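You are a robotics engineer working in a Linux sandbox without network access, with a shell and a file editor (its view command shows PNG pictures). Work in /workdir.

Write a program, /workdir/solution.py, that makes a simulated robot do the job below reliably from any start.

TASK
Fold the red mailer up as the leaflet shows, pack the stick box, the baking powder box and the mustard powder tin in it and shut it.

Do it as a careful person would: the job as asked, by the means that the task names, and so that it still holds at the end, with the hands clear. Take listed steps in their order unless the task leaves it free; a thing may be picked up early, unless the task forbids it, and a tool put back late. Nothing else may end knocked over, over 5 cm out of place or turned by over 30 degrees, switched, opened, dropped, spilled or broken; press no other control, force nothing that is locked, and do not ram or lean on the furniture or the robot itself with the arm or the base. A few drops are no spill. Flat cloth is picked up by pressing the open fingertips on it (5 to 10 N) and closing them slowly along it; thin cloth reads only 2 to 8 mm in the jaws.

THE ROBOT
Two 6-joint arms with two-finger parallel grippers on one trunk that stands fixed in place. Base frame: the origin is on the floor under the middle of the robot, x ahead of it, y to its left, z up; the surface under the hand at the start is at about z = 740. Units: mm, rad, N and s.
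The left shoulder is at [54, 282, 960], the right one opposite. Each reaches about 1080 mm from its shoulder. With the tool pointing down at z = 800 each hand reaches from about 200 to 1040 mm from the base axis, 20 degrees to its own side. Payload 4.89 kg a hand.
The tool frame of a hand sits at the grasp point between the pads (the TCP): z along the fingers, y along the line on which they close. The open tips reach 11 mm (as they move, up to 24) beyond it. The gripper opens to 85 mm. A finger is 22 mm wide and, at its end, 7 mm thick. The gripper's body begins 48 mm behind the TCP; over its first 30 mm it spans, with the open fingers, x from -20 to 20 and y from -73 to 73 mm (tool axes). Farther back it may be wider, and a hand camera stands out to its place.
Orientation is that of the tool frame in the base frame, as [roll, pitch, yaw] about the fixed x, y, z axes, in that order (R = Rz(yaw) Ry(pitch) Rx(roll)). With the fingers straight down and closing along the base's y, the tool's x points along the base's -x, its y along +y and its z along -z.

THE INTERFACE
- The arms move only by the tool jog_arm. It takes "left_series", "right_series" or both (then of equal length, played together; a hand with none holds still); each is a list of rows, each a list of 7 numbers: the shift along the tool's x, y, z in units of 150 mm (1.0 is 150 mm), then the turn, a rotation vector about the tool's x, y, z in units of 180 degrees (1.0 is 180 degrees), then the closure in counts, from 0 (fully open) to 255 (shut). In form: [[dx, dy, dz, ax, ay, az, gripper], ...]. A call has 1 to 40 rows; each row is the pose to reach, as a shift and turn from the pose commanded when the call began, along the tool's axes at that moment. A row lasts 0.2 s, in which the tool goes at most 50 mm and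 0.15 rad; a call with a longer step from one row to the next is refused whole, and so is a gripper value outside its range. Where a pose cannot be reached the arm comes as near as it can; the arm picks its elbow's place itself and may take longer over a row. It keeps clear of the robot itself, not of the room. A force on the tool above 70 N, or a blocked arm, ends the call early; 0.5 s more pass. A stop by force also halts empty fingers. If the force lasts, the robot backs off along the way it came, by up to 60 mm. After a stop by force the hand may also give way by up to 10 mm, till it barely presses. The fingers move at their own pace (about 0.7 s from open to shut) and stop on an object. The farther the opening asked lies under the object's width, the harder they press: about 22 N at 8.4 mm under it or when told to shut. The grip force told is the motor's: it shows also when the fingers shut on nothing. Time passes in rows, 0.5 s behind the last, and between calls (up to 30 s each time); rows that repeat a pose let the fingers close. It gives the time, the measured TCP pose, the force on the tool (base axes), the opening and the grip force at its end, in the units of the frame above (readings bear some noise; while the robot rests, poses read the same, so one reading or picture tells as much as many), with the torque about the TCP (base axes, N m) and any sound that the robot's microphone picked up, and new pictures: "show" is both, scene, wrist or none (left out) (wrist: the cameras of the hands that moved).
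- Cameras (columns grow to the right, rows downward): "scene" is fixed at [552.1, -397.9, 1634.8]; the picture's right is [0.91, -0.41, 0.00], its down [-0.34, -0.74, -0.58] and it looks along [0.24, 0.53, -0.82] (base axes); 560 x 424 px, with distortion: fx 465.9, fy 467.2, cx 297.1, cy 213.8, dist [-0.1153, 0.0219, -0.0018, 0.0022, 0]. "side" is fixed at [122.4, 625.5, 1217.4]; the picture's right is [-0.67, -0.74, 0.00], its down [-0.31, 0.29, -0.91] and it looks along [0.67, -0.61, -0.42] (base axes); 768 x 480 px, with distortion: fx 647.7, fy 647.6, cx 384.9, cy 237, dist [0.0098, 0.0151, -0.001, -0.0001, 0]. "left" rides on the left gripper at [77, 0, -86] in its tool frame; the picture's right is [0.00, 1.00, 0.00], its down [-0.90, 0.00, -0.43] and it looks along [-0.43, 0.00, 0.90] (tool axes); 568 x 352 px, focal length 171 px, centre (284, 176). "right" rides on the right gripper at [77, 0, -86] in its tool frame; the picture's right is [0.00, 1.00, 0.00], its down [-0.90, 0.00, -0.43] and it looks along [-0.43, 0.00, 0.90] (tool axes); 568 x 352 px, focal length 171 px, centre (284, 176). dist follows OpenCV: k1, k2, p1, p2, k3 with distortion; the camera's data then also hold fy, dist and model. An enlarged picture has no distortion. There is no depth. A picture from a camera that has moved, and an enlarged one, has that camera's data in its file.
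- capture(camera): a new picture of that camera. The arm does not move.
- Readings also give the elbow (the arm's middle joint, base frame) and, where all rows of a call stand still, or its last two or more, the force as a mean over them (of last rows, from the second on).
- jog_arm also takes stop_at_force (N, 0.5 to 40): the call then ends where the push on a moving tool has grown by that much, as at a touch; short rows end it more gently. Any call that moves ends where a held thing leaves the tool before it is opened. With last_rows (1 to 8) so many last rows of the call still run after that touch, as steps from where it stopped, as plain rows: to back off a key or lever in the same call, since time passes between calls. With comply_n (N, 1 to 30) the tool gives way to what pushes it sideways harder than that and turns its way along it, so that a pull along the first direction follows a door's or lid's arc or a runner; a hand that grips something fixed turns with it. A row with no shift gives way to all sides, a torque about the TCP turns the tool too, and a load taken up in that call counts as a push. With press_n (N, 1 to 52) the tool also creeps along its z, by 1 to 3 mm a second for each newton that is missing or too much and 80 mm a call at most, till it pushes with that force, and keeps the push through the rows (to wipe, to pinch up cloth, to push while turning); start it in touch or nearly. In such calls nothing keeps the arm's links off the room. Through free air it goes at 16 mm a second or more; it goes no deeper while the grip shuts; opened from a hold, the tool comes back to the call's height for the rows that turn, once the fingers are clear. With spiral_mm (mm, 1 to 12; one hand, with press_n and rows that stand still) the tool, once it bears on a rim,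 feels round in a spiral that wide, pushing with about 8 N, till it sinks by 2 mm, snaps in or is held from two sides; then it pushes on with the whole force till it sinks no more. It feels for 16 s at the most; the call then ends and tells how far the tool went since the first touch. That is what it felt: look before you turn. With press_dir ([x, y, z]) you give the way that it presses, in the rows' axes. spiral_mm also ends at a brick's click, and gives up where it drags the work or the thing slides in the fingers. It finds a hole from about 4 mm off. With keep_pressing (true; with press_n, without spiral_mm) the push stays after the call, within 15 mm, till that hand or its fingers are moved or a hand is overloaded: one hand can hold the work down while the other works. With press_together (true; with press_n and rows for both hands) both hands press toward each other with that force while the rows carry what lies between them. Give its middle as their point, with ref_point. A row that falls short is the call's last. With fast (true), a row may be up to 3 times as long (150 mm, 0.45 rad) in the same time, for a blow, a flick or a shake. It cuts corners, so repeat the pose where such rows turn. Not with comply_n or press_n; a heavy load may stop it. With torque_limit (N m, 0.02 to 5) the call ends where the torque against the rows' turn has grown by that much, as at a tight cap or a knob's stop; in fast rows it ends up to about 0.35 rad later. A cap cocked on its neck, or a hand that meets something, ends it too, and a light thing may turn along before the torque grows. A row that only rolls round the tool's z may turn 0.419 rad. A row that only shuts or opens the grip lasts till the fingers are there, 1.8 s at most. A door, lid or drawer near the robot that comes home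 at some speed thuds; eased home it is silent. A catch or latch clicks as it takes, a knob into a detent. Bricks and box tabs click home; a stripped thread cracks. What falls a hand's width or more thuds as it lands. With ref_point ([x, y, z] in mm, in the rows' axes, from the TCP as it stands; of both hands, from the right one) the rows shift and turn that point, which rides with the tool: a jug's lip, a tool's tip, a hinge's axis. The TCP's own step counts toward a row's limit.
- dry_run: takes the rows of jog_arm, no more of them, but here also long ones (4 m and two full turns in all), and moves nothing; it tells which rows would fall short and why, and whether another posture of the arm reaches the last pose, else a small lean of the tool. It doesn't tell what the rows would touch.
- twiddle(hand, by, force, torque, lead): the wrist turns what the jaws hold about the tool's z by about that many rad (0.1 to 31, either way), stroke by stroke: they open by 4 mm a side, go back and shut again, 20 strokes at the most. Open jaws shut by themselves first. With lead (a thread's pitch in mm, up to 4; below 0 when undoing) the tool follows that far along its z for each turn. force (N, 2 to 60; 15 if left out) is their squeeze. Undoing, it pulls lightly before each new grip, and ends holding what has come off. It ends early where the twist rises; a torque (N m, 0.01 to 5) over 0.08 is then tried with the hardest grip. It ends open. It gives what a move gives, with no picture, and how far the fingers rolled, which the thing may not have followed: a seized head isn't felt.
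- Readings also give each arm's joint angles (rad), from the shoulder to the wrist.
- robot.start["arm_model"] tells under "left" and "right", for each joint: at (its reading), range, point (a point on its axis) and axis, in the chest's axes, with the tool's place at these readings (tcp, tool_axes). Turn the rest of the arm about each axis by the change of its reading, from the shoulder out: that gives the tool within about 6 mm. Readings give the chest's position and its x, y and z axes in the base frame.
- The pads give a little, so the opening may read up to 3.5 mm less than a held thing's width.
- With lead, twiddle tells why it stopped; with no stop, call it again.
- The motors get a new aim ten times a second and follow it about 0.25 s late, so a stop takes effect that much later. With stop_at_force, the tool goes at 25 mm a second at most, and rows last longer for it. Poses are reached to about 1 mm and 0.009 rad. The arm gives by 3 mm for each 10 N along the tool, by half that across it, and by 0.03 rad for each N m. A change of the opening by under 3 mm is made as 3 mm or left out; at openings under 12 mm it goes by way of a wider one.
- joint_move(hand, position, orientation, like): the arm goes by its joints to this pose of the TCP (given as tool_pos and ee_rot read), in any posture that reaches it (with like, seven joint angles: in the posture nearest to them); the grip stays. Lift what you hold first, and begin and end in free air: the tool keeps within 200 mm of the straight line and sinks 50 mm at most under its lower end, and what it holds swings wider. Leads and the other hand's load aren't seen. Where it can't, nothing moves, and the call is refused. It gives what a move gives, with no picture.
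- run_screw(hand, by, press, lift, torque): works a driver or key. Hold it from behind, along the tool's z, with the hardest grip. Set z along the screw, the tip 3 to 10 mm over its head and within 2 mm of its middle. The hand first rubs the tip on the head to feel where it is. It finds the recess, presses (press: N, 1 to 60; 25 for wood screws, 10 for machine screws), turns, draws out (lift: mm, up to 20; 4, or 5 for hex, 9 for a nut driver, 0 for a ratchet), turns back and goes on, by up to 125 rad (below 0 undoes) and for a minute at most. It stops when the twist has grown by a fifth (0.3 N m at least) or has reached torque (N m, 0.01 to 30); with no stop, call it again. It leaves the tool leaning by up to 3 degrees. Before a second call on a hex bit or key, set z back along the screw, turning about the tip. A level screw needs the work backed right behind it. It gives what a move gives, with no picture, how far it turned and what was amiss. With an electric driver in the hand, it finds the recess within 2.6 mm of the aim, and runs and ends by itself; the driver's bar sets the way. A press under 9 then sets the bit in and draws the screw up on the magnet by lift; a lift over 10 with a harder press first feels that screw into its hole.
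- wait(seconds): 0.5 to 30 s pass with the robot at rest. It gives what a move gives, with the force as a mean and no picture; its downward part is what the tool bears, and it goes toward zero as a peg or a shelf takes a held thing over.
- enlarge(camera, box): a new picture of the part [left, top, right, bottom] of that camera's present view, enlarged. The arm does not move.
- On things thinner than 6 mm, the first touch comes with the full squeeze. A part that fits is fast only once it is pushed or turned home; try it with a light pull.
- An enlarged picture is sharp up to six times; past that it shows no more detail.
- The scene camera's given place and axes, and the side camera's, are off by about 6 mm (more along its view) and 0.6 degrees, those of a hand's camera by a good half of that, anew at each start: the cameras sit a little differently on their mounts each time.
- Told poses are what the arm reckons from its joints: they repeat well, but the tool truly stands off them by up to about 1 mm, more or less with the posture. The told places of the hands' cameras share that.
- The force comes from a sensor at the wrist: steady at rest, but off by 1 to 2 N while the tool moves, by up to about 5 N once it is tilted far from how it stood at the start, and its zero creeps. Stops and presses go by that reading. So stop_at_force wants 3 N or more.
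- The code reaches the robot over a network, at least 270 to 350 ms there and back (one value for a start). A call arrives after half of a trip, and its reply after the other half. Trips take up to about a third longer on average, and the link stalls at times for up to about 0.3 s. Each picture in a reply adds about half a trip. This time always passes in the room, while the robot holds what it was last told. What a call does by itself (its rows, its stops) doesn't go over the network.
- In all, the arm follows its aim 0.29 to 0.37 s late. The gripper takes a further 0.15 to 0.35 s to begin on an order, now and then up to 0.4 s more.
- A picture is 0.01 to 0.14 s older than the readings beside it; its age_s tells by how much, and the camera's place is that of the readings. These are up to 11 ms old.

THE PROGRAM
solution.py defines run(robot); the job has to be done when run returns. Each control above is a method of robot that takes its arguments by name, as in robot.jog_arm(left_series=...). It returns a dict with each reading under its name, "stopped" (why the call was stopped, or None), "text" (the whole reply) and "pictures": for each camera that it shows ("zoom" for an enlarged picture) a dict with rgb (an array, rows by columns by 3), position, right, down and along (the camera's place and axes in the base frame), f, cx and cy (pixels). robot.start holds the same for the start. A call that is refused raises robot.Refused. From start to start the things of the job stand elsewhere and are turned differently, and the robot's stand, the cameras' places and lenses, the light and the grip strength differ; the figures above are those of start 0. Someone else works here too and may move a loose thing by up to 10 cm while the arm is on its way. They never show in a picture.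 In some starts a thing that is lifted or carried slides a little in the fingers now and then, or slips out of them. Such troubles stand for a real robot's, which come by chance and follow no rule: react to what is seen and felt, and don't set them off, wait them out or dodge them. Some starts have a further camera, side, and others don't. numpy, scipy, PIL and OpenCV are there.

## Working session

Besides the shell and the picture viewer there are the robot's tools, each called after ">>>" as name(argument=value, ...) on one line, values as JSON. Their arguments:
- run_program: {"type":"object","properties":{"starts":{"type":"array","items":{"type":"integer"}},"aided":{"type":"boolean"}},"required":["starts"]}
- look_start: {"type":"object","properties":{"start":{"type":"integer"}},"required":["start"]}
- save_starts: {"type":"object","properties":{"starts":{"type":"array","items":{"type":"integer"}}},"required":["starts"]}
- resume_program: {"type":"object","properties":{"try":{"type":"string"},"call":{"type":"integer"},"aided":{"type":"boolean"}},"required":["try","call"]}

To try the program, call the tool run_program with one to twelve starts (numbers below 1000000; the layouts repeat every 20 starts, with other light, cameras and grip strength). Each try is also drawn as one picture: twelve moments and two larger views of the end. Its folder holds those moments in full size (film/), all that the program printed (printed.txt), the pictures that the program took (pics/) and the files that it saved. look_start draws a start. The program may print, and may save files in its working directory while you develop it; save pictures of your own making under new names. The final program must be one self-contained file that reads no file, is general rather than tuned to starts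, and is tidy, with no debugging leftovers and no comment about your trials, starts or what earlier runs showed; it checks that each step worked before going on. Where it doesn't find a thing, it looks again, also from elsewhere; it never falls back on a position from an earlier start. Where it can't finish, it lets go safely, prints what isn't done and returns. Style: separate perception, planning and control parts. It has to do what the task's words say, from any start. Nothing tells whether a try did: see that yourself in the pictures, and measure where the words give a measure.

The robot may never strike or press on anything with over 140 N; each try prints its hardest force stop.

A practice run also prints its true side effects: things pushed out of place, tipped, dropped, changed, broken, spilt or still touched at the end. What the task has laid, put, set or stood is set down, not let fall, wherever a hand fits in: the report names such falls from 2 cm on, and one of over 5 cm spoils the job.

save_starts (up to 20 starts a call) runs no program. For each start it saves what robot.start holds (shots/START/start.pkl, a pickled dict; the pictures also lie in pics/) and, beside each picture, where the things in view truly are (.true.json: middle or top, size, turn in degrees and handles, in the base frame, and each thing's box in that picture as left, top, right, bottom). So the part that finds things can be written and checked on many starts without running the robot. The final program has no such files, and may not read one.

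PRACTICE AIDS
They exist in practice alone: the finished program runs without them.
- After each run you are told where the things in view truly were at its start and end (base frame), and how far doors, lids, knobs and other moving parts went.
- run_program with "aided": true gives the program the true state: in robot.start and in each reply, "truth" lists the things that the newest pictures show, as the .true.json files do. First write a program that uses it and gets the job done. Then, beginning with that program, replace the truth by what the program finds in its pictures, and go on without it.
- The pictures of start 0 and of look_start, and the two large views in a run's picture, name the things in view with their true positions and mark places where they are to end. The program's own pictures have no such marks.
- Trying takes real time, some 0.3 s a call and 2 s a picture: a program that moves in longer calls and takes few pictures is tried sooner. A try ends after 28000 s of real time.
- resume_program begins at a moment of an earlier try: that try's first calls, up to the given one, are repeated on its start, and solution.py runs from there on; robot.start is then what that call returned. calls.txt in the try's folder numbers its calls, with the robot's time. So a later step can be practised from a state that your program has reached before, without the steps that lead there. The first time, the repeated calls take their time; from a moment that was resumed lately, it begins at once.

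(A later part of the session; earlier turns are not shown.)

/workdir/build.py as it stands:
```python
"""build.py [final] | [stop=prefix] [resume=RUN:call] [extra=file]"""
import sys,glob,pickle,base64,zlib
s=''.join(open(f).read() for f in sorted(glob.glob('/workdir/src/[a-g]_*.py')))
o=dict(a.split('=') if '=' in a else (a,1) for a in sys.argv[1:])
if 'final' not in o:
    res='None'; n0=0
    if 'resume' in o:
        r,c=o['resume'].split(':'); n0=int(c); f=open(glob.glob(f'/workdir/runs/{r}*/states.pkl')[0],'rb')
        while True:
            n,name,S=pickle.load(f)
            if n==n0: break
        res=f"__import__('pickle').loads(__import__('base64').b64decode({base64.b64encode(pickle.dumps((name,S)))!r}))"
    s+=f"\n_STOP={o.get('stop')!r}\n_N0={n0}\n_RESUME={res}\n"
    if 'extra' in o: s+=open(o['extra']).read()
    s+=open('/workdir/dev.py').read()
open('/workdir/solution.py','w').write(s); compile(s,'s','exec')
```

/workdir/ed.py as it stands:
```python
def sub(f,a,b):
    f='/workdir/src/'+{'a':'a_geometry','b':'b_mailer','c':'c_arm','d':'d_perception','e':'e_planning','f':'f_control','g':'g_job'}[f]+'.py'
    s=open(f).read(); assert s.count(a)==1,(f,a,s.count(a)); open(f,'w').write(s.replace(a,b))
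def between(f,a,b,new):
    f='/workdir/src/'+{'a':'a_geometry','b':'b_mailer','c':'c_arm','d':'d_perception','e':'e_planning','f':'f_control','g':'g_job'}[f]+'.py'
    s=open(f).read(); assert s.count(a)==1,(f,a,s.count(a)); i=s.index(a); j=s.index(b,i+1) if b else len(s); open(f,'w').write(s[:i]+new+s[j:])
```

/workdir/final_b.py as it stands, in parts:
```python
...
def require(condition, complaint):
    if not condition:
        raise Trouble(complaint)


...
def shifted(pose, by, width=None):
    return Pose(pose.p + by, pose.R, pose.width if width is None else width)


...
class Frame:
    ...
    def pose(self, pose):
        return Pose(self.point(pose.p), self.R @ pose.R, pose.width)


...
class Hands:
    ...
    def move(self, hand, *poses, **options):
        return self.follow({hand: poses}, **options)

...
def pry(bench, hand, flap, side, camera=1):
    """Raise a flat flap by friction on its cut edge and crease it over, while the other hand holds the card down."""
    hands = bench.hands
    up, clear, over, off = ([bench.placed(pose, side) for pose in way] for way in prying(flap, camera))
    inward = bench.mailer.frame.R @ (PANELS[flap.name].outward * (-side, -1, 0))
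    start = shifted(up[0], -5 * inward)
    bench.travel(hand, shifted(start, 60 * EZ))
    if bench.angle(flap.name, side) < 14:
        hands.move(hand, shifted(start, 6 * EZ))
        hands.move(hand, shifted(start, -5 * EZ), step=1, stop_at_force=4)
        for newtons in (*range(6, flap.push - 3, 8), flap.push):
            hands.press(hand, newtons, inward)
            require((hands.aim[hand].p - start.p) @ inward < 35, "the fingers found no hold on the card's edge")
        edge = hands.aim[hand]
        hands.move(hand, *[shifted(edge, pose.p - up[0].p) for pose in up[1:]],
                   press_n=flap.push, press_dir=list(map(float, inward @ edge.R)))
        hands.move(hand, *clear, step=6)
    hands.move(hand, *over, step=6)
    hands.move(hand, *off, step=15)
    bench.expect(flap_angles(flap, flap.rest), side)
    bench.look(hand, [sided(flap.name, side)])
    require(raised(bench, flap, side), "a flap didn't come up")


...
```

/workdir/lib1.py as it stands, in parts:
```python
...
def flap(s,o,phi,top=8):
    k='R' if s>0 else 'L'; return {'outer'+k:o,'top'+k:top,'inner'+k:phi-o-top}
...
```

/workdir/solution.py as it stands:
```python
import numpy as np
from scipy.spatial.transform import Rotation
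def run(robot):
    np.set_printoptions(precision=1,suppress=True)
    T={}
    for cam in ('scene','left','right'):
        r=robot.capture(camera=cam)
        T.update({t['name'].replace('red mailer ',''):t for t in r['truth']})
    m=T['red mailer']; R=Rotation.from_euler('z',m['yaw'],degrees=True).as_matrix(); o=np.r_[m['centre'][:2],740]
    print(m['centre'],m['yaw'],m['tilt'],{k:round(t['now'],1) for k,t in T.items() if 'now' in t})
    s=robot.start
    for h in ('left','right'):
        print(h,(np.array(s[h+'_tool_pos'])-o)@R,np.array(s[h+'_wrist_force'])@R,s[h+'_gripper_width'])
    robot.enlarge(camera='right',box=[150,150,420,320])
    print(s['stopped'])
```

```bash
cd /workdir && cat > e_.py <<'EOF'
from ed import *
sub('g','''        hands.move(hand, *[shifted(edge, pose.p - up[0].p) for pose in up[1:]],
                   press_n=flap.push, press_dir=list(map(float, inward @ edge.R)))
''','''        jammed = hands.move(hand, *[shifted(edge, pose.p - up[0].p) for pose in up[1:]],
                            press_n=flap.push, press_dir=list(map(float, inward @ edge.R)))
        require(not jammed, "a flap jams against the fingers")
''')
EOF
python3 e_.py && python3 build.py final && cp solution.py final_c.py && cat src/d_perception.py
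```

```text
# ======================================================================================
# Perception
# ======================================================================================

def sample(image, pixels):
    flat = (pixels.reshape(-1, pixels.shape[-2], 2) - 0.5).astype(np.float32)
    return cv2.remap(image, flat, None, cv2.INTER_LINEAR).reshape(pixels.shape[:-1] + image.shape[2:])


class View:
    """A picture from a hand's camera, with the table as white."""

    def __init__(self, hand, picture, tool, white, error):
        self.hand, self.picture, self.tool = hand, picture, tool
        self.f, self.centre = picture["f"], vec(picture["cx"], picture["cy"])
        self.size = vec(*picture["rgb"].shape[1::-1])
        self.colour = cv2.GaussianBlur(picture["rgb"].astype(np.float32) / np.float32(white), (0, 0), 0.7)
        r, g, b = self.colour.transpose(2, 0, 1)
        self.redness = r - g
        self.red = ((r - g) > 0.25 * (r + g) + 0.02) & ((r - b) > 0.2 * (r + b)) & (g - b < 0.4 * (r - g))
        black = (self.colour.max(2) < 0.36) & (np.ptp(self.colour, axis=2) < 0.07)
        self.hidden = cv2.dilate(cv2.morphologyEx(np.uint8(black), cv2.MORPH_OPEN, np.ones((7, 7))), np.ones((7, 7))) > 0
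        self.correct(error)

    def correct(self, error):
        """Take in the mounting error of the camera: a shift (mm) and a turn (degrees) along the tool's axes."""
        self.position = self.picture["position"] + self.tool.R @ error[:3]
        self.axes = np.array([self.picture[k] for k in ("right", "down", "along")]) @ rot(self.tool.R @ np.radians(error[3:])).T

    def hide(self, balls):
        """Leave out what these balls cover."""
        pixels, depth = self.project(balls[:, :3])
        cover = np.uint8(self.hidden)
        for pixel, radius in zip(pixels[depth > 60], (self.f * balls[:, 3] / depth)[depth > 60]):
            cv2.circle(cover, tuple(int(v) for v in pixel), int(radius), 1, -1)
        self.hidden = cover > 0

    def project(self, points):
        seen = (points - self.position) @ self.axes.T
        depth = np.maximum(seen[..., 2], 10)
        return self.centre + self.f * seen[..., :2] / depth[..., None], depth

    def rays(self, pixels):
        return np.c_[(pixels - self.centre) / self.f, np.ones(len(pixels))] @ self.axes

    def inside(self, pixels, margin=1):
        return ((pixels > margin) & (pixels < self.size - margin)).all(-1)


def match_edges(view, mailer, search):
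    """Marks on the model's visible borders of red, each with its normal in the picture and where the picture has it."""
    points = mailer.place(SOLID.mark_owners, SOLID.marks)
    pixels, depth = view.project(points)
    along = view.project(mailer.place(SOLID.mark_owners, SOLID.marks + SOLID.tangents))[0] - pixels
    normal = along[:, ::-1] * (1, -1) / (np.linalg.norm(along, axis=1, keepdims=True) + 1e-9)
    marks = np.flatnonzero(view.inside(pixels, 4) & (depth > 30))
    (near_a, red_a), (near_b, red_b) = (mailer.cast(view.position, view.rays(pixels[marks] + d * normal[marks])) for d in (0.1, -0.1))
    normal[marks[red_b]] *= -1  # from here on it points into the red
    marks = marks[(red_a != red_b) & (np.abs(np.minimum(near_a, near_b) - depth[marks]) < 2)]
    for distance in (1.5, -1.5):
        marks = marks[mailer.cast(view.position, view.rays(pixels[marks] + distance * normal[marks]))[1] == (distance > 0)]
    marks = marks[~view.hidden[tuple(pixels[marks].astype(int).T[::-1])]]
    pixels, normal = pixels[marks], normal[marks]
    if not len(marks):
        return marks, normal, pixels, np.zeros(0, bool)
    offsets = np.arange(-search - 2, search + 2.1, 0.5)
    line = pixels[:, None] + offsets[:, None] * normal[:, None]
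    profile = np.mean([sample(view.redness, line + d * normal[:, None, ::-1] * (1, -1)) for d in (-1.5, 0, 1.5)], axis=0)
    rise = profile[:, 6:] - profile[:, :-6]
    rows = np.arange(len(marks))
    best = 1 + (rise * np.exp(-0.5 * (offsets[3:-3] / (search + 1)) ** 2))[:, 1:-1].argmax(1)
    before, peak, after = (rise[rows, best + k] for k in (-1, 0, 1))
    fraction = np.clip((after - before) / (2 * (2 * peak - before - after) + 1e-9), -1, 1)
    found = pixels + (offsets[best + 3] + 0.5 * fraction)[:, None] * normal
    good = (peak >= np.maximum(before, after)) & (peak > np.maximum(0.03, 0.3 * profile[rows, best + 6]))
    good &= view.inside(found, 3) & (sample(np.float32(view.red), (found + 2 * normal)[None])[0] > 0.5)
    return marks, normal, found, good


Fit = namedtuple("Fit", "mailer error agreeing marks")  # the last two: how many marks the pictures bear out, of how many


def fit_edges(views, start, spread, error, error_spread=(0,) * 6, searches=(10, 6, 4, 2.5, 2.5)):
    """Adjust the mailer, and if it has a spread the camera's error, till its edges lie on those in one camera's pictures."""
    centre, spread = np.r_[start.values(), error], np.r_[spread, error_spread]
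    values, free = centre.copy(), np.flatnonzero(spread)

    def apply(values):
        for view in views:
            view.correct(values[-6:])
        return Mailer.from_values(values[:-6])

    def misses(values):
        mailer = apply(values)
        return np.concatenate([((view.project(mailer.place(SOLID.mark_owners[marks], SOLID.marks[marks]))[0] - found) * normal).sum(1)
                               for view, (marks, normal, found, _) in zip(views, matches)])

    for search in searches:
        mailer = apply(values)
        matches = [match_edges(view, mailer, search) for view in views]
        good, miss = np.concatenate([match[3] for match in matches]), misses(values)
        slopes = np.array([(misses(values + 0.01 * np.eye(len(values))[i]) - miss) / 0.01 for i in free]).T
        change = np.zeros(len(free))
        for _ in range(6):
            weights = 0.25 * good / (1 + ((miss + slopes @ change) / (0.35 * search)) ** 2) ** 2
            information = slopes.T @ (slopes * weights[:, None]) + np.diag(spread[free] ** -2.0)
            change = -np.linalg.solve(information, slopes.T @ (weights * miss) + (values - centre)[free] / spread[free] ** 2)
        values[free] += change
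    return Fit(apply(values), values[-6:], np.sum(good & (np.abs(miss + slopes @ change) < 1.5)), len(good))


def support(fit):
    return fit.agreeing / max(1, fit.marks)


def climb(score, values, steps, rounds=5):
    """Step along one value after another while the score rises, in ever smaller steps."""
    best = score(values)
    for size in 0.5 ** np.arange(rounds):
        for _ in range(12):
            before = best
            for i, sign in product(np.flatnonzero(steps), (1, -1)):
                trial = values + sign * size * steps * (np.arange(len(steps)) == i)
                result = score(trial)
                if result > best:
                    values, best = trial, result
            if best == before:
                break
    return values


def draw(shape, outlines):
    canvas = np.zeros(shape, np.uint8)
    for outline in outlines:
        cv2.fillConvexPoly(canvas, np.int32(np.clip(outline - 0.5, -2000, 2000) * 16), 1, shift=4)
    return canvas > 0


def silhouette(view, mailer, shrink=1):
    pixels = view.project(mailer.corners())[0] / shrink
    return draw(tuple(view.size[::-1].astype(int) // shrink), np.split(pixels, SOLID.splits))


def outline_in(view, points):
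    return cv2.convexHull(np.float32(view.project(points)[0]))[:, 0]


def mismatch(view, mailer):
    """The share of the model's silhouette that the picture belies, or that is missing from it. Packed things don't count."""
    model = silhouette(view, mailer)
    labels = cv2.connectedComponents(np.uint8(view.red))[1]
    seen = np.isin(labels, np.unique(labels[model & view.red]))
    seen |= model & draw(model.shape, [outline_in(view, mailer.frame.point(list(product(*zip(*PACKING_SPACE)))))])
    wrong = cv2.morphologyEx(np.uint8((seen != model) & ~view.hidden), cv2.MORPH_OPEN, np.ones((5, 5)))
    return wrong.sum() / max(1, (model & ~view.hidden).sum())


def fit_silhouette(view, prior, loose, wander):
    """A rough fit of the mailer's place and of the loose creases to the red in a picture."""
    weights = np.float32(np.where(view.red, 1, -0.7) * ~view.hidden)
    weights = cv2.resize(weights, tuple(view.size.astype(int) // 2), interpolation=cv2.INTER_AREA)
    centre, is_loose = prior.values(), np.array([name in loose for name in HINGES])
    cost = np.r_[np.full(4, 20 / wander), is_loose * 1.0]

    def score(values):
        return weights[silhouette(view, Mailer.from_values(values), 2)].sum() - cost @ np.abs(values - centre)

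    place = np.r_[wander / 2, wander / 2, 0, wander / 5, np.zeros(len(HINGES))]
    values = climb(score, centre, place, 3)
    for i in 4 + np.flatnonzero(is_loose):
        values = max((np.where(np.arange(len(values)) == i, angle, values) for angle in [values[i], *range(-40, 125, 8)]), key=score)
    return Mailer.from_values(climb(score, values, place / 2 + np.r_[np.zeros(4), 8 * is_loose]))


def locate_mailer(view, guesses, loose, error, wander):
    """The best of the fits that begin at these guesses and at the best silhouettes near them."""
    spread = np.r_[wander, wander, 0, wander / 2, [15 if name in loose else 4 for name in HINGES]]
    starts = guesses + [fit_silhouette(view, guess, loose, wander) for guess in guesses]
    fits = [fit_edges([view], start, spread, error) for start in starts]
    return max(fits, key=lambda fit: 2 * fit.agreeing - fit.marks - 1000 * mismatch(view, fit.mailer))


def table_white(picture, level):
    """The colour of the bare table in a picture that shows it."""
    view = View(None, picture, Pose(np.zeros(3), np.eye(3)), np.ones(3), np.zeros(6))
    pixels = view.project(np.array(list(product(range(450, 950, 10), range(-450, 450, 10), [level]))))[0]
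    colours = sample(view.colour, pixels[view.inside(pixels)][None])[0]
    bright = colours[colours.min(1) >= np.percentile(colours.min(1), 50)]
    unclipped = bright[bright.max(1) <= max(245, np.percentile(bright.max(1), 10))]
    return unit(np.median(unclipped, axis=0)) * np.linalg.norm(np.median(bright, axis=0))


def patches(view, thing, pale):
    """The pixels of each patch of a thing's colour; with `pale` also where a glare has bleached it."""
    hue, saturation, value = cv2.split(cv2.cvtColor(view.colour, cv2.COLOR_RGB2HSV))
    coloured = (hue > thing.hues[0] - 6 * pale) & (hue < thing.hues[1] + 6 * pale)
    coloured &= (saturation > thing.saturation * (0.45 if pale else 1)) & (value * saturation > 0.05) & ~view.hidden
    count, labels = cv2.connectedComponents(cv2.dilate(np.uint8(coloured), np.ones((5, 5))))
    sizes = np.bincount(labels[coloured], minlength=count)
    return [np.argwhere((labels == label) & coloured)[:, ::-1] for label in np.flatnonzero(sizes >= 25)]


def find_thing(view, thing, level, near=True):
    """Fits of a thing, lying at this level, to the patches of its colour: (overlap, frame), the best first."""
    found, shape = [], view.hidden.shape
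    for pixels in patches(view, thing, False) + (patches(view, thing, True) if near else []):
        hull = cv2.convexHull(np.int32(pixels))[:, 0] + 0.5
        rays = view.rays(hull)
        if rays[:, 2].max() > -0.1:
            continue
        flat = view.position + rays * (level + THING_HEIGHT - view.position[2]) / rays[:, 2:]
        middle, sizes, turn = cv2.minAreaRect(np.float32(flat[:, :2]))
        if not 0.35 < sizes[0] * sizes[1] / (thing.length * thing.width) < 3:
            continue
        patch = draw(shape, [hull])
        known = patch | ~view.hidden

        def overlap(values):
            outline = outline_in(view, thing_corners(thing, Frame(values[:3], np.radians(values[3]))))
            model = draw(shape, [outline]) & known
            return (model & patch).sum() / max((model | patch).sum(), 0.7 * cv2.contourArea(outline))

        values = climb(overlap, vec(*middle, level, turn + 90 * (sizes[1] > sizes[0])), vec(4, 4, 0, 4))
        filled = min(1, len(pixels) / (0.4 * patch.sum()))
        found.append((filled * overlap(values), Frame(values[:3], np.radians(values[3]))))
    return sorted(found, key=lambda fit: -fit[0])


def candidates(views, thing, table):
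    """Places on the table where these views show a thing, those with the most and the best fits first."""
    fits = [fit for view in views for fit in find_thing(view, thing, table.level, near=False) if table.holds(fit[1].origin)]
    places = []
    while fits:
        groups = [[fit for fit in fits if np.linalg.norm(fit[1].origin - frame.origin) < 35] for _, frame in fits]
        group = max(groups, key=lambda group: sum(overlap ** 3 for overlap, _ in group))
        places.append(max(group, key=lambda fit: fit[0])[1])
        fits = [fit for fit in fits if fit not in group]
    return places


class Table:
    """A map of the table top, drawn from pictures taken high above it."""

    CELL, ORIGIN, SHAPE = 4.0, vec(100, -800), (300, 400)

    def __init__(self, views, level):
        self.level = level
        cells = np.indices(self.SHAPE).transpose(1, 2, 0)
        points = np.dstack([self.ORIGIN + self.CELL * (cells + 0.5), np.full(self.SHAPE, level)])
        seen, red, bare = np.zeros((3, *self.SHAPE))
        for view in views:
            pixels = view.project(points)[0]
            shown = view.inside(pixels) & (sample(np.float32(view.hidden), pixels) == 0)
            colour = sample(view.colour, pixels)
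            seen += shown
            red += shown * sample(np.float32(view.red), pixels)
            bare += shown & (colour.min(2) > 0.5) & (np.ptp(colour, axis=2) < 0.16 * colour.max(2))
        self.seen, self.red, self.bare = seen > 0, red > 0.5 * seen, bare > 0.4 * seen
        top = cv2.morphologyEx(np.uint8(self.bare | self.red), cv2.MORPH_CLOSE, np.ones((3, 3)))
        count, labels, sizes, _ = cv2.connectedComponentsWithStats(cv2.morphologyEx(top, cv2.MORPH_OPEN, np.ones((9, 9))))
        require(count > 1, "the table isn't to be seen")
        top = labels == 1 + sizes[1:, cv2.CC_STAT_AREA].argmax()
        xs, ys = points[:, 0, 0], points[0, :, 1]
        self.front = np.median(xs[top.argmax(0)[top.any(0)]])
        near = top[(xs > self.front + 40) & (xs < self.front + 400)]
        self.right, self.left = np.median(ys[near.argmax(1)]), np.median(ys[::-1][near[:, ::-1].argmax(1)])
        self.back = np.median(xs[::-1][top[::-1].argmax(0)[top.any(0)]])

    def holds(self, points, margin=0):
        return bool(np.all((points[..., :2] > (self.front + margin, self.right + margin))
                           & (points[..., :2] < (self.back - margin, self.left - margin))))

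    def cells(self, points):
        return (points[..., :2] - self.ORIGIN) / self.CELL

    def find_blank(self):
        """The flat blank that covers the most red and the least else, and what share of it is red."""
        weights, best = np.float32(np.where(self.red, 1, -1) * self.seen), (-np.inf, None)
        for yaw in np.radians(np.arange(0, 360, 4)):
            corners = Mailer(Frame(np.zeros(3), yaw)).corners()[:, 1::-1] / self.CELL + 80.5
            template = np.float32(draw((161, 161), np.split(corners, SOLID.splits)))
            scores = cv2.filter2D(weights, -1, template, borderType=cv2.BORDER_CONSTANT) / template.sum()
            if scores.max() > best[0]:
                cell = np.unravel_index(scores.argmax(), self.SHAPE)
                best = scores.max(), Mailer(Frame((*(self.ORIGIN + self.CELL * np.add(cell, 0.5)), self.level), yaw))
        return best

    def find_leaflet(self, mailer):
        """End the usable top in front of the leaflet, which shows by its red drawings."""
        blank = np.uint8(draw(self.SHAPE, np.split(self.cells(mailer.corners())[:, ::-1], SOLID.splits)))
        drawings = cv2.erode(np.uint8(self.red), np.ones((3, 3))) > cv2.dilate(blank, np.ones((11, 11)))
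        places = self.ORIGIN + self.CELL * np.argwhere(drawings)
        places = places[(places[:, 0] > self.front + 300) & (places[:, 1] > self.right + 50) & (places[:, 1] < self.left - 50)]
        self.back = min([self.back, *(places[:, 0] - 50)])
```

>>> run_program(starts=[120,121,122,123,124,125,126,127,128,129])

```text
start 120: the program ran to its end; ended at 1155 s after 435 calls; force stops 0; side effects: none; picture: runs/113_start120/film.png
truly, at the start (base frame, mm): red mailer middle [694.0, 46.0, 741.0], turned -81.0 degrees; stick box middle [784.0, 383.0, 749.0], turned 92.0 degrees; red mailer inside top [698.0, 47.0, 743.0], turned -81.0 degrees; baking powder box middle [971.0, -245.0, 749.0], turned 135.0 degrees; mustard powder tin middle [931.0, -143.0, 749.0], turned -16.0 degrees; red mailer left front ear middle [587.0, 150.0, 741.0], turned to -0.0 degrees (shut 90.0, open 0.0); red mailer left inner wall middle [661.0, 249.0, 741.0], turned to 0.0 degrees (shut 90.0, open 0.0); red mailer left wall top middle [667.0, 213.0, 741.0], turned to 0.0 degrees (shut 90.0, open 0.0); red mailer left outer wall middle [673.0, 176.0, 741.0], turned to -0.0 degrees (shut 90.0, open 0.0); red mailer right front ear middle [626.0, -87.0, 741.0], turned to -0.0 degrees (shut 90.0, open 0.0); red mailer right inner wall middle [727.0, -156.0, 741.0], turned to 0.0 degrees (shut 90.0, open 0.0); red mailer right wall top middle [721.0, -121.0, 741.0], turned to 0.0 degrees (shut 90.0, open 0.0); red mailer front wall middle [606.0, 32.0, 741.0], turned to 0.0 degrees (shut 90.0, open 0.0); red mailer left back ear middle [762.0, 179.0, 741.0], turned to 0.0 degrees (shut 90.0, open 0.0); red mailer right outer wall middle [715.0, -84.0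, 741.0], turned to -0.0 degrees (shut 90.0, open 0.0); red mailer back wall middle [783.0, 61.0, 741.0], turned to -0.0 degrees (shut 90.0, open 0.0)
truly, at the end (base frame, mm): red mailer middle [650.0, -1.0, 741.0], turned -88.0 degrees; stick box middle [681.0, -3.0, 752.0], turned -88.0 degrees; red mailer inside top [654.0, -1.0, 743.0], turned -88.0 degrees; baking powder box middle [632.0, -48.0, 752.0], turned -89.0 degrees; mustard powder tin middle [629.0, 37.0, 752.0], turned 127.0 degrees
truly, parts that move: red mailer left front ear turns from 90 (shut) to 0 (open) degrees: -0 at the start, -11.2 to 163.9 on the way, 89.5 at the end; red mailer left inner wall turns from 90 (shut) to 0 (open) degrees: 0 at the start, 0 to 136.8 on the way, 90.2 at the end; red mailer left wall top turns from 90 (shut) to 0 (open) degrees: 0 at the start, -2.2 to 94 on the way, 89.1 at the end; red mailer left outer wall turns from 90 (shut) to 0 (open) degrees: -0 at the start, -0 to 90.5 on the way, 89.6 at the end; red mailer right front ear turns from 90 (shut) to 0 (open) degrees: -0 at the start, -11.4 to 160.9 on the way, 89.5 at the end; red mailer right inner wall turns from 90 (shut) to 0 (open) degrees: 0 at the start, 0 to 137.7 on the way, 88.5 at the end; red mailer right wall top turns from 90 (shut) to 0 (open) degrees: 0 at the start, -2.1 to 93.9 on the way, 90.9 at the end; red mailer front wall turns from 90 (shut) to 0 (open) degrees: 0 at the start, 0 to 143.8 on the way, 89.2 at the end
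The mailer is folded, packed and shut.

start 121: the program ran to its end; ended at 1132 s after 455 calls; force stops 0; side effects: none; picture: runs/113_start121/film.png
truly, at the start (base frame, mm): red mailer middle [507.0, 129.0, 741.0], turned -93.0 degrees; stick box middle [669.0, 334.0, 749.0], turned -110.0 degrees; red mailer inside top [511.0, 129.0, 743.0], turned -93.0 degrees; baking powder box middle [622.0, -176.0, 749.0], turned 2.0 degrees; mustard powder tin middle [499.0, -178.0, 749.0], turned 60.0 degrees; red mailer left lid wing middle [691.0, 231.0, 741.0], turned to 0.0 degrees (shut 90.0, open 0.0); red mailer left back ear middle [602.0, 244.0, 741.0], turned to 0.0 degrees (shut 90.0, open 0.0); red mailer left inner wall middle [518.0, 334.0, 741.0], turned to 0.0 degrees (shut 90.0, open 0.0); red mailer left wall top middle [516.0, 298.0, 741.0], turned to 0.0 degrees (shut 90.0, open 0.0); red mailer right inner wall middle [495.0, -75.0, 741.0], turned to 0.0 degrees (shut 90.0, open 0.0); red mailer left outer wall middle [514.0, 261.0, 741.0], turned to -0.0 degrees (shut 90.0, open 0.0); red mailer right wall top middle [497.0, -39.0, 741.0], turned to 0.0 degrees (shut 90.0, open 0.0); red mailer right outer wall middle [500.0, -2.0, 741.0], turned to -0.0 degrees (shut 90.0, open 0.0); red mailer right back ear middle [589.0, 5.0, 741.0], turned to 0.0 degrees (shut 90.0, open 0.0); red mailer lid middle [685.0, 119.0, 741.0], turned to -0.0 degrees (shut 90.0, open 0.0); red mailer back wall middle [597.0, 124.0, 741.0], turned to -0.0 degrees (shut 90.0, open 0.0)
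truly, at the end (base frame, mm): red mailer middle [541.0, -7.0, 741.0], turned -93.0 degrees; stick box middle [572.0, -13.0, 752.0], turned 87.0 degrees; red mailer inside top [545.0, -7.0, 743.0], turned -93.0 degrees; baking powder box middle [515.0, -53.0, 752.0], turned 86.0 degrees; mustard powder tin middle [520.0, 33.0, 752.0], turned 39.0 degrees
truly, parts that move: red mailer left lid wing turns from 90 (shut) to 0 (open) degrees: 0 at the start, 0 to 168.2 on the way, 89.1 at the end; red mailer left back ear turns from 90 (shut) to 0 (open) degrees: 0 at the start, -16 to 158.1 on the way, 89.5 at the end; red mailer left inner wall turns from 90 (shut) to 0 (open) degrees: 0 at the start, 0 to 137.6 on the way, 90.2 at the end; red mailer left wall top turns from 90 (shut) to 0 (open) degrees: 0 at the start, -2.2 to 93.9 on the way, 89.2 at the end; red mailer right inner wall turns from 90 (shut) to 0 (open) degrees: 0 at the start, 0 to 136 on the way, 87.8 at the end; red mailer left outer wall turns from 90 (shut) to 0 (open) degrees: -0 at the start, -0 to 91.8 on the way, 89.6 at the end; red mailer right wall top turns from 90 (shut) to 0 (open) degrees: 0 at the start, -2.3 to 94.4 on the way, 91.6 at the end; red mailer right outer wall turns from 90 (shut) to 0 (open) degrees: -0 at the start, -0 to 90.4 on the way, 89.6 at the end
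The mailer is folded, packed and shut.

start 122: the program ran to its end; ended at 1112 s after 434 calls; force stops 0; side effects: none; picture: runs/113_start122/film.png
truly, at the start (base frame, mm): red mailer middle [572.0, 24.0, 741.0], turned 70.0 degrees; stick box middle [536.0, 350.0, 749.0], turned 67.0 degrees; red mailer inside top [568.0, 25.0, 743.0], turned 70.0 degrees; baking powder box middle [435.0, -341.0, 749.0], turned -1.0 degrees; mustard powder tin middle [566.0, -306.0, 749.0], turned -156.0 degrees; red mailer left inner wall middle [501.0, -169.0, 741.0], turned to 0.0 degrees (shut 90.0, open 0.0); red mailer right back ear middle [530.0, 167.0, 741.0], turned to 0.0 degrees (shut 90.0, open 0.0); red mailer left wall top middle [514.0, -135.0, 741.0], turned to 0.0 degrees (shut 90.0, open 0.0); red mailer right lid wing middle [443.0, 190.0, 741.0], turned to 0.0 degrees (shut 90.0, open 0.0); red mailer right outer wall middle [618.0, 148.0, 741.0], turned to -0.0 degrees (shut 90.0, open 0.0); red mailer right wall top middle [630.0, 182.0, 741.0], turned to 0.0 degrees (shut 90.0, open 0.0); red mailer right inner wall middle [643.0, 216.0, 741.0], turned to 0.0 degrees (shut 90.0, open 0.0); red mailer left outer wall middle [526.0, -100.0, 741.0], turned to -0.0 degrees (shut 90.0, open 0.0); red mailer back wall middle [487.0, 55.0, 741.0], turned to -0.0 degrees (shut 90.0, open 0.0); red mailer left front ear middle [614.0, -120.0, 741.0], turned to -0.0 degrees (shut 90.0, open 0.0); red mailer lid middle [405.0, 85.0, 741.0], turned to -0.0 degrees (shut 90.0, open 0.0)
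truly, at the end (base frame, mm): red mailer middle [518.0, 0.0, 741.0], turned -92.0 degrees; stick box middle [550.0, -6.0, 752.0], turned -92.0 degrees; red mailer inside top [522.0, 0.0, 743.0], turned -92.0 degrees; baking powder box middle [495.0, -47.0, 752.0], turned 87.0 degrees; mustard powder tin middle [499.0, 39.0, 752.0], turned -156.0 degrees
truly, parts that move: red mailer left inner wall turns from 90 (shut) to 0 (open) degrees: 0 at the start, 0 to 136.8 on the way, 90.1 at the end; red mailer right back ear turns from 90 (shut) to 0 (open) degrees: 0 at the start, -16.5 to 159.8 on the way, 89.5 at the end; red mailer left wall top turns from 90 (shut) to 0 (open) degrees: 0 at the start, -2.2 to 94 on the way, 89.3 at the end; red mailer right lid wing turns from 90 (shut) to 0 (open) degrees: 0 at the start, -1.9 to 171.8 on the way, 90 at the end; red mailer right outer wall turns from 90 (shut) to 0 (open) degrees: -0 at the start, -0 to 90.5 on the way, 89.6 at the end; red mailer right wall top turns from 90 (shut) to 0 (open) degrees: 0 at the start, -2.2 to 94.6 on the way, 91.5 at the end; red mailer right inner wall turns from 90 (shut) to 0 (open) degrees: 0 at the start, -0.4 to 136.3 on the way, 87.9 at the end; red mailer left outer wall turns from 90 (shut) to 0 (open) degrees: -0 at the start, -0.1 to 93.1 on the way, 89.6 at the end
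The mailer is folded, packed and shut.

start 123: the program ran to its end; ended at 1099 s after 435 calls; force stops 0; side effects: none; picture: runs/113_start123/film.png
truly, at the start (base frame, mm): red mailer middle [589.0, -41.0, 741.0], turned -79.0 degrees; stick box middle [727.0, 240.0, 749.0], turned 179.0 degrees; red mailer inside top [593.0, -40.0, 743.0], turned -79.0 degrees; baking powder box middle [676.0, -363.0, 749.0], turned -67.0 degrees; mustard powder tin middle [510.0, -275.0, 749.0], turned 58.0 degrees; red mailer left wall top middle [557.0, 125.0, 741.0], turned to 0.0 degrees (shut 90.0, open 0.0); red mailer left inner wall middle [550.0, 160.0, 741.0], turned to 0.0 degrees (shut 90.0, open 0.0); red mailer left outer wall middle [564.0, 89.0, 741.0], turned to -0.0 degrees (shut 90.0, open 0.0); red mailer left front ear middle [479.0, 60.0, 741.0], turned to -0.0 degrees (shut 90.0, open 0.0); red mailer left back ear middle [653.0, 94.0, 741.0], turned to 0.0 degrees (shut 90.0, open 0.0); red mailer right inner wall middle [627.0, -243.0, 741.0], turned to 0.0 degrees (shut 90.0, open 0.0); red mailer front wall middle [501.0, -58.0, 741.0], turned to 0.0 degrees (shut 90.0, open 0.0); red mailer right wall top middle [621.0, -207.0, 741.0], turned to 0.0 degrees (shut 90.0, open 0.0); red mailer left lid wing middle [743.0, 102.0, 741.0], turned to 0.0 degrees (shut 90.0, open 0.0); red mailer back wall middle [677.0, -24.0, 741.0], turned to -0.0 degrees (shut 90.0, open 0.0); red mailer right outer wall middle [614.0, -171.0, 741.0], turned to -0.0 degrees (shut 90.0, open 0.0)
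truly, at the end (base frame, mm): red mailer middle [605.0, -2.0, 741.0], turned -93.0 degrees; stick box middle [637.0, -6.0, 752.0], turned 87.0 degrees; red mailer inside top [609.0, -3.0, 743.0], turned -93.0 degrees; baking powder box middle [582.0, -45.0, 752.0], turned -94.0 degrees; mustard powder tin middle [588.0, 38.0, 752.0], turned 53.0 degrees
truly, parts that move: red mailer left wall top turns from 90 (shut) to 0 (open) degrees: 0 at the start, -2.1 to 93.9 on the way, 89.5 at the end; red mailer left inner wall turns from 90 (shut) to 0 (open) degrees: 0 at the start, 0 to 136 on the way, 89.9 at the end; red mailer left outer wall turns from 90 (shut) to 0 (open) degrees: -0 at the start, -0 to 91 on the way, 89.6 at the end; red mailer left front ear turns from 90 (shut) to 0 (open) degrees: -0 at the start, -11.9 to 161.1 on the way, 89.5 at the end; red mailer left back ear turns from 90 (shut) to 0 (open) degrees: 0 at the start, -15.8 to 158.3 on the way, 89.5 at the end; red mailer right inner wall turns from 90 (shut) to 0 (open) degrees: 0 at the start, 0 to 135.5 on the way, 88.2 at the end; red mailer front wall turns from 90 (shut) to 0 (open) degrees: 0 at the start, 0 to 144.1 on the way, 89.3 at the end; red mailer right wall top turns from 90 (shut) to 0 (open) degrees: 0 at the start, -2.3 to 94.2 on the way, 91.2 at the end
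The mailer is folded, packed and shut.

start 124: the program ran to its end; ended at 1129 s after 416 calls; force stops 0; side effects: none; picture: runs/113_start124/film.png
truly, at the start (base frame, mm): red mailer middle [660.0, -72.0, 741.0], turned -61.0 degrees; stick box middle [758.0, 355.0, 749.0], turned 21.0 degrees; red mailer inside top [664.0, -70.0, 743.0], turned -61.0 degrees; baking powder box middle [555.0, -313.0, 749.0], turned 175.0 degrees; mustard powder tin middle [784.0, -423.0, 749.0], turned 146.0 degrees; red mailer left inner wall middle [561.0, 108.0, 741.0], turned to 0.0 degrees (shut 90.0, open 0.0); red mailer right front ear middle [641.0, -220.0, 741.0], turned to -0.0 degrees (shut 90.0, open 0.0); red mailer left wall top middle [579.0, 76.0, 741.0], turned to 0.0 degrees (shut 90.0, open 0.0); red mailer left outer wall middle [596.0, 44.0, 741.0], turned to -0.0 degrees (shut 90.0, open 0.0); red mailer right inner wall middle [759.0, -252.0, 741.0], turned to 0.0 degrees (shut 90.0, open 0.0); red mailer right wall top middle [742.0, -220.0, 741.0], turned to 0.0 degrees (shut 90.0, open 0.0); red mailer left back ear middle [680.0, 76.0, 741.0], turned to 0.0 degrees (shut 90.0, open 0.0); red mailer right outer wall middle [724.0, -188.0, 741.0], turned to -0.0 degrees (shut 90.0, open 0.0); red mailer left front ear middle [525.0, -10.0, 741.0], turned to -0.0 degrees (shut 90.0, open 0.0); red mailer front wall middle [582.0, -115.0, 741.0], turned to 0.0 degrees (shut 90.0, open 0.0); red mailer left lid wing middle [762.0, 112.0, 741.0], turned to 0.0 degrees (shut 90.0, open 0.0)
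truly, at the end (base frame, mm): red mailer middle [605.0, -2.0, 741.0], turned -88.0 degrees; stick box middle [637.0, -5.0, 752.0], turned -89.0 degrees; red mailer inside top [609.0, -2.0, 743.0], turned -88.0 degrees; baking powder box middle [583.0, -46.0, 752.0], turned -90.0 degrees; mustard powder tin middle [585.0, 38.0, 752.0], turned 148.0 degrees
truly, parts that move: red mailer left inner wall turns from 90 (shut) to 0 (open) degrees: 0 at the start, 0 to 135.8 on the way, 90.1 at the end; red mailer right front ear turns from 90 (shut) to 0 (open) degrees: -0 at the start, -11.9 to 164.2 on the way, 89.5 at the end; red mailer left wall top turns from 90 (shut) to 0 (open) degrees: 0 at the start, -2.2 to 94.2 on the way, 89.3 at the end; red mailer left outer wall turns from 90 (shut) to 0 (open) degrees: -0 at the start, -0 to 90.5 on the way, 89.6 at the end; red mailer right inner wall turns from 90 (shut) to 0 (open) degrees: 0 at the start, 0 to 136.3 on the way, 88.6 at the end; red mailer right wall top turns from 90 (shut) to 0 (open) degrees: 0 at the start, -2.1 to 94.1 on the way, 90.8 at the end; red mailer left back ear turns from 90 (shut) to 0 (open) degrees: 0 at the start, -16.1 to 159.3 on the way, 89.5 at the end; red mailer right outer wall turns from 90 (shut) to 0 (open) degrees: -0 at the start, -0 to 91.4 on the way, 89.6 at the end
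The mailer is folded, packed and shut.

start 125: the program ran to its end; ended at 1115 s after 419 calls; force stops 0; side effects: none; picture: runs/113_start125/film.png
truly, at the start (base frame, mm): red mailer middle [576.0, -152.0, 741.0], turned 107.0 degrees; stick box middle [625.0, 332.0, 749.0], turned -156.0 degrees; red mailer inside top [573.0, -153.0, 743.0], turned 107.0 degrees; baking powder box middle [642.0, -497.0, 749.0], turned -150.0 degrees; mustard powder tin middle [491.0, -420.0, 749.0], turned -18.0 degrees; red mailer right front ear middle [626.0, -11.0, 741.0], turned to -0.0 degrees (shut 90.0, open 0.0); red mailer right inner wall middle [516.0, 44.0, 741.0], turned to 0.0 degrees (shut 90.0, open 0.0); red mailer right wall top middle [527.0, 10.0, 741.0], turned to 0.0 degrees (shut 90.0, open 0.0); mailer leaflet middle [902.0, 70.0, 873.0], turned -78.0 degrees; red mailer right outer wall middle [538.0, -26.0, 741.0], turned to -0.0 degrees (shut 90.0, open 0.0); red mailer left inner wall middle [637.0, -348.0, 741.0], turned to 0.0 degrees (shut 90.0, open 0.0); red mailer left wall top middle [626.0, -313.0, 741.0], turned to 0.0 degrees (shut 90.0, open 0.0); red mailer front wall middle [662.0, -125.0, 741.0], turned to 0.0 degrees (shut 90.0, open 0.0); red mailer left outer wall middle [615.0, -278.0, 741.0], turned to -0.0 degrees (shut 90.0, open 0.0); red mailer left back ear middle [527.0, -293.0, 741.0], turned to 0.0 degrees (shut 90.0, open 0.0); red mailer right back ear middle [456.0, -63.0, 741.0], turned to 0.0 degrees (shut 90.0, open 0.0)
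truly, at the end (base frame, mm): red mailer middle [472.0, -2.0, 741.0], turned -87.0 degrees; stick box middle [504.0, -5.0, 752.0], turned 93.0 degrees; red mailer inside top [476.0, -2.0, 743.0], turned -87.0 degrees; baking powder box middle [454.0, -47.0, 752.0], turned -88.0 degrees; mustard powder tin middle [450.0, 36.0, 752.0], turned -6.0 degrees
truly, parts that move: red mailer right front ear turns from 90 (shut) to 0 (open) degrees: -0 at the start, -12.4 to 163.1 on the way, 89.5 at the end; red mailer right inner wall turns from 90 (shut) to 0 (open) degrees: 0 at the start, 0 to 136.3 on the way, 88.7 at the end; red mailer right wall top turns from 90 (shut) to 0 (open) degrees: 0 at the start, -2.2 to 93.9 on the way, 90.7 at the end; red mailer right outer wall turns from 90 (shut) to 0 (open) degrees: -0 at the start, -0 to 91.1 on the way, 89.6 at the end; red mailer left inner wall turns from 90 (shut) to 0 (open) degrees: 0 at the start, 0 to 136.2 on the way, 89.5 at the end; red mailer left wall top turns from 90 (shut) to 0 (open) degrees: 0 at the start, -2.2 to 94.3 on the way, 89.9 at the end; red mailer front wall turns from 90 (shut) to 0 (open) degrees: 0 at the start, 0 to 144.4 on the way, 89.3 at the end; red mailer left outer wall turns from 90 (shut) to 0 (open) degrees: -0 at the start, -0 to 90.5 on the way, 89.6 at the end
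The mailer is folded, packed and shut.

start 126: the program ran to its end; ended at 1145 s after 428 calls; force stops 0; side effects: none; picture: runs/113_start126/film.png
truly, at the start (base frame, mm): red mailer middle [731.0, -13.0, 741.0], turned -85.0 degrees; stick box middle [867.0, 317.0, 749.0], turned -90.0 degrees; red mailer inside top [735.0, -13.0, 743.0], turned -85.0 degrees; baking powder box middle [777.0, -339.0, 749.0], turned -18.0 degrees; mustard powder tin middle [624.0, -388.0, 749.0], turned -51.0 degrees; red mailer left front ear middle [632.0, 98.0, 741.0], turned to -0.0 degrees (shut 90.0, open 0.0); red mailer left inner wall middle [713.0, 191.0, 741.0], turned to 0.0 degrees (shut 90.0, open 0.0); red mailer left wall top middle [716.0, 155.0, 741.0], turned to 0.0 degrees (shut 90.0, open 0.0); red mailer left outer wall middle [719.0, 118.0, 741.0], turned to -0.0 degrees (shut 90.0, open 0.0); red mailer front wall middle [642.0, -22.0, 741.0], turned to 0.0 degrees (shut 90.0, open 0.0); red mailer left back ear middle [809.0, 114.0, 741.0], turned to 0.0 degrees (shut 90.0, open 0.0); red mailer right inner wall middle [750.0, -218.0, 741.0], turned to 0.0 degrees (shut 90.0, open 0.0); red mailer right wall top middle [747.0, -181.0, 741.0], turned to 0.0 degrees (shut 90.0, open 0.0); red mailer right front ear middle [654.0, -141.0, 741.0], turned to -0.0 degrees (shut 90.0, open 0.0); red mailer back wall middle [821.0, -5.0, 741.0], turned to -0.0 degrees (shut 90.0, open 0.0); red mailer left lid wing middle [899.0, 114.0, 741.0], turned to 0.0 degrees (shut 90.0, open 0.0)
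truly, at the end (base frame, mm): red mailer middle [651.0, 0.0, 741.0], turned -94.0 degrees; stick box middle [679.0, -5.0, 752.0], turned 86.0 degrees; red mailer inside top [655.0, -1.0, 743.0], turned -94.0 degrees; baking powder box middle [628.0, -45.0, 752.0], turned -96.0 degrees; mustard powder tin middle [636.0, 40.0, 752.0], turned -39.0 degrees
truly, parts that move: red mailer left front ear turns from 90 (shut) to 0 (open) degrees: -0 at the start, -12.3 to 161.9 on the way, 89.5 at the end; red mailer left inner wall turns from 90 (shut) to 0 (open) degrees: 0 at the start, 0 to 137.8 on the way, 90.4 at the end; red mailer left wall top turns from 90 (shut) to 0 (open) degrees: 0 at the start, -2.1 to 93.9 on the way, 89 at the end; red mailer left outer wall turns from 90 (shut) to 0 (open) degrees: -0 at the start, -0 to 91.5 on the way, 89.6 at the end; red mailer front wall turns from 90 (shut) to 0 (open) degrees: 0 at the start, 0 to 144.5 on the way, 89.3 at the end; red mailer left back ear turns from 90 (shut) to 0 (open) degrees: 0 at the start, -15.9 to 161.9 on the way, 89.5 at the end; red mailer right inner wall turns from 90 (shut) to 0 (open) degrees: 0 at the start, 0 to 136.9 on the way, 88.6 at the end; red mailer right wall top turns from 90 (shut) to 0 (open) degrees: 0 at the start, -2.2 to 94.2 on the way, 90.8 at the end
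The mailer is folded, packed and shut.

start 127: the program ran to its end; ended at 1083 s after 412 calls; force stops 0; side effects: none; picture: runs/113_start127/film.png
truly, at the start (base frame, mm): red mailer middle [715.0, -52.0, 741.0], turned -65.0 degrees; stick box middle [711.0, 428.0, 749.0], turned -174.0 degrees; red mailer inside top [719.0, -51.0, 743.0], turned -65.0 degrees; baking powder box middle [820.0, -403.0, 749.0], turned -70.0 degrees; mustard powder tin middle [622.0, -276.0, 749.0], turned -176.0 degrees; red mailer right front ear middle [687.0, -199.0, 741.0], turned to -0.0 degrees (shut 90.0, open 0.0); red mailer left inner wall middle [628.0, 133.0, 741.0], turned to 0.0 degrees (shut 90.0, open 0.0); red mailer front wall middle [634.0, -91.0, 741.0], turned to 0.0 degrees (shut 90.0, open 0.0); red mailer left wall top middle [643.0, 100.0, 741.0], turned to 0.0 degrees (shut 90.0, open 0.0); red mailer right wall top middle [788.0, -205.0, 741.0], turned to 0.0 degrees (shut 90.0, open 0.0); red mailer right outer wall middle [772.0, -172.0, 741.0], turned to -0.0 degrees (shut 90.0, open 0.0); red mailer right inner wall middle [803.0, -238.0, 741.0], turned to 0.0 degrees (shut 90.0, open 0.0); red mailer left outer wall middle [659.0, 67.0, 741.0], turned to -0.0 degrees (shut 90.0, open 0.0); red mailer left front ear middle [584.0, 18.0, 741.0], turned to -0.0 degrees (shut 90.0, open 0.0); red mailer left back ear middle [744.0, 94.0, 741.0], turned to 0.0 degrees (shut 90.0, open 0.0); red mailer right back ear middle [847.0, -123.0, 741.0], turned to 0.0 degrees (shut 90.0, open 0.0)
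truly, at the end (base frame, mm): red mailer middle [649.0, 2.0, 741.0], turned -88.0 degrees; stick box middle [681.0, 2.0, 752.0], turned 92.0 degrees; red mailer inside top [653.0, 3.0, 743.0], turned -88.0 degrees; baking powder box middle [631.0, -42.0, 752.0], turned -89.0 degrees; mustard powder tin middle [628.0, 42.0, 752.0], turned -162.0 degrees
truly, parts that move: red mailer right front ear turns from 90 (shut) to 0 (open) degrees: -0 at the start, -11.4 to 163 on the way, 89.5 at the end; red mailer left inner wall turns from 90 (shut) to 0 (open) degrees: 0 at the start, -0.4 to 137.3 on the way, 89.2 at the end; red mailer front wall turns from 90 (shut) to 0 (open) degrees: 0 at the start, 0 to 143.7 on the way, 89.2 at the end; red mailer left wall top turns from 90 (shut) to 0 (open) degrees: 0 at the start, -2.2 to 94.5 on the way, 90.2 at the end; red mailer right wall top turns from 90 (shut) to 0 (open) degrees: 0 at the start, -2.2 to 93.9 on the way, 90.8 at the end; red mailer right outer wall turns from 90 (shut) to 0 (open) degrees: -0 at the start, -0 to 91.1 on the way, 89.6 at the end; red mailer right inner wall turns from 90 (shut) to 0 (open) degrees: 0 at the start, 0 to 136.6 on the way, 88.6 at the end; red mailer left outer wall turns from 90 (shut) to 0 (open) degrees: -0 at the start, -0 to 90.4 on the way, 89.6 at the end
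The mailer is folded, packed and shut.

start 128: the program ran to its end; ended at 1070 s after 432 calls; force stops 0; side effects: none; picture: runs/113_start128/film.png
truly, at the start (base frame, mm): red mailer middle [647.0, -104.0, 741.0], turned -55.0 degrees; stick box middle [589.0, 214.0, 749.0], turned 1.0 degrees; red mailer inside top [650.0, -101.0, 743.0], turned -55.0 degrees; baking powder box middle [758.0, -394.0, 749.0], turned -166.0 degrees; mustard powder tin middle [709.0, -494.0, 749.0], turned -107.0 degrees; red mailer left back ear middle [651.0, 45.0, 741.0], turned to 0.0 degrees (shut 90.0, open 0.0); red mailer left lid wing middle [729.0, 90.0, 741.0], turned to 0.0 degrees (shut 90.0, open 0.0); red mailer left outer wall middle [571.0, 4.0, 741.0], turned to -0.0 degrees (shut 90.0, open 0.0); red mailer left wall top middle [550.0, 34.0, 741.0], turned to 0.0 degrees (shut 90.0, open 0.0); red mailer left inner wall middle [529.0, 64.0, 741.0], turned to 0.0 degrees (shut 90.0, open 0.0); red mailer back wall middle [721.0, -52.0, 741.0], turned to -0.0 degrees (shut 90.0, open 0.0); red mailer lid middle [793.0, -1.0, 741.0], turned to -0.0 degrees (shut 90.0, open 0.0); red mailer right front ear middle [644.0, -253.0, 741.0], turned to -0.0 degrees (shut 90.0, open 0.0); red mailer left front ear middle [506.0, -57.0, 741.0], turned to -0.0 degrees (shut 90.0, open 0.0); red mailer tuck flap middle [862.0, 48.0, 741.0], turned to -0.0 degrees (shut 90.0, open 0.0); red mailer front wall middle [574.0, -155.0, 741.0], turned to 0.0 degrees (shut 90.0, open 0.0)
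truly, at the end (base frame, mm): red mailer middle [609.0, 5.0, 741.0], turned -89.0 degrees; stick box middle [641.0, 3.0, 752.0], turned -90.0 degrees; red mailer inside top [613.0, 5.0, 743.0], turned -89.0 degrees; baking powder box middle [588.0, -38.0, 752.0], turned -90.0 degrees; mustard powder tin middle [590.0, 45.0, 752.0], turned -98.0 degrees
truly, parts that move: red mailer left back ear turns from 90 (shut) to 0 (open) degrees: 0 at the start, -15.4 to 158.1 on the way, 89.5 at the end; red mailer left lid wing turns from 90 (shut) to 0 (open) degrees: 0 at the start, -2.1 to 169 on the way, 89.1 at the end; red mailer left outer wall turns from 90 (shut) to 0 (open) degrees: -0 at the start, -0 to 90.4 on the way, 89.6 at the end; red mailer left wall top turns from 90 (shut) to 0 (open) degrees: 0 at the start, -2.3 to 94.1 on the way, 89.7 at the end; red mailer left inner wall turns from 90 (shut) to 0 (open) degrees: 0 at the start, 0 to 136.8 on the way, 89.7 at the end; red mailer back wall turns from 90 (shut) to 0 (open) degrees: -0 at the start, -0.1 to 147.1 on the way, 91.1 at the end; red mailer lid turns from 90 (shut) to 0 (open) degrees: -0 at the start, -35.2 to 91.4 on the way, 91.4 at the end; red mailer right front ear turns from 90 (shut) to 0 (open) degrees: -0 at the start, -11.1 to 162.6 on the way, 89.5 at the end
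clear the way: the fingers missed the stick box
The mailer is folded, packed and shut.

start 129: the program ran to its end; ended at 1136 s after 443 calls; force stops 0; side effects: none; picture: runs/113_start129/film.png
truly, at the start (base frame, mm): red mailer middle [562.0, -135.0, 741.0], turned -78.0 degrees; stick box middle [509.0, 247.0, 749.0], turned 169.0 degrees; red mailer inside top [566.0, -134.0, 743.0], turned -78.0 degrees; baking powder box middle [665.0, -482.0, 749.0], turned -24.0 degrees; mustard powder tin middle [757.0, -362.0, 749.0], turned 171.0 degrees; red mailer left inner wall middle [521.0, 66.0, 741.0], turned to 0.0 degrees (shut 90.0, open 0.0); red mailer left wall top middle [528.0, 31.0, 741.0], turned to 0.0 degrees (shut 90.0, open 0.0); red mailer left outer wall middle [536.0, -5.0, 741.0], turned to -0.0 degrees (shut 90.0, open 0.0); red mailer left back ear middle [625.0, 1.0, 741.0], turned to 0.0 degrees (shut 90.0, open 0.0); red mailer left front ear middle [451.0, -35.0, 741.0], turned to -0.0 degrees (shut 90.0, open 0.0); red mailer left lid wing middle [714.0, 11.0, 741.0], turned to 0.0 degrees (shut 90.0, open 0.0); red mailer right front ear middle [499.0, -270.0, 741.0], turned to -0.0 degrees (shut 90.0, open 0.0); red mailer right inner wall middle [603.0, -336.0, 741.0], turned to 0.0 degrees (shut 90.0, open 0.0); red mailer right wall top middle [596.0, -300.0, 741.0], turned to 0.0 degrees (shut 90.0, open 0.0); red mailer right outer wall middle [588.0, -264.0, 741.0], turned to -0.0 degrees (shut 90.0, open 0.0); red mailer back wall middle [650.0, -117.0, 741.0], turned to -0.0 degrees (shut 90.0, open 0.0)
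truly, at the end (base frame, mm): red mailer middle [564.0, -6.0, 741.0], turned -94.0 degrees; stick box middle [592.0, -13.0, 752.0], turned 86.0 degrees; red mailer inside top [568.0, -6.0, 743.0], turned -94.0 degrees; baking powder box middle [542.0, -49.0, 752.0], turned -95.0 degrees; mustard powder tin middle [545.0, 36.0, 752.0], turned -174.0 degrees
truly, parts that move: red mailer left inner wall turns from 90 (shut) to 0 (open) degrees: 0 at the start, 0 to 135.2 on the way, 90 at the end; red mailer left wall top turns from 90 (shut) to 0 (open) degrees: 0 at the start, -2.2 to 93.9 on the way, 89.4 at the end; red mailer left outer wall turns from 90 (shut) to 0 (open) degrees: -0 at the start, -0 to 90.5 on the way, 89.6 at the end; red mailer left back ear turns from 90 (shut) to 0 (open) degrees: 0 at the start, -15.2 to 159.8 on the way, 89.5 at the end; red mailer left front ear turns from 90 (shut) to 0 (open) degrees: -0 at the start, -11.2 to 161.4 on the way, 89.5 at the end; red mailer left lid wing turns from 90 (shut) to 0 (open) degrees: 0 at the start, -4.3 to 170.3 on the way, 89.2 at the end; red mailer right front ear turns from 90 (shut) to 0 (open) degrees: -0 at the start, -11 to 162.2 on the way, 89.5 at the end; red mailer right inner wall turns from 90 (shut) to 0 (open) degrees: 0 at the start, 0 to 136.6 on the way, 88.3 at the end
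The mailer is folded, packed and shut.
```

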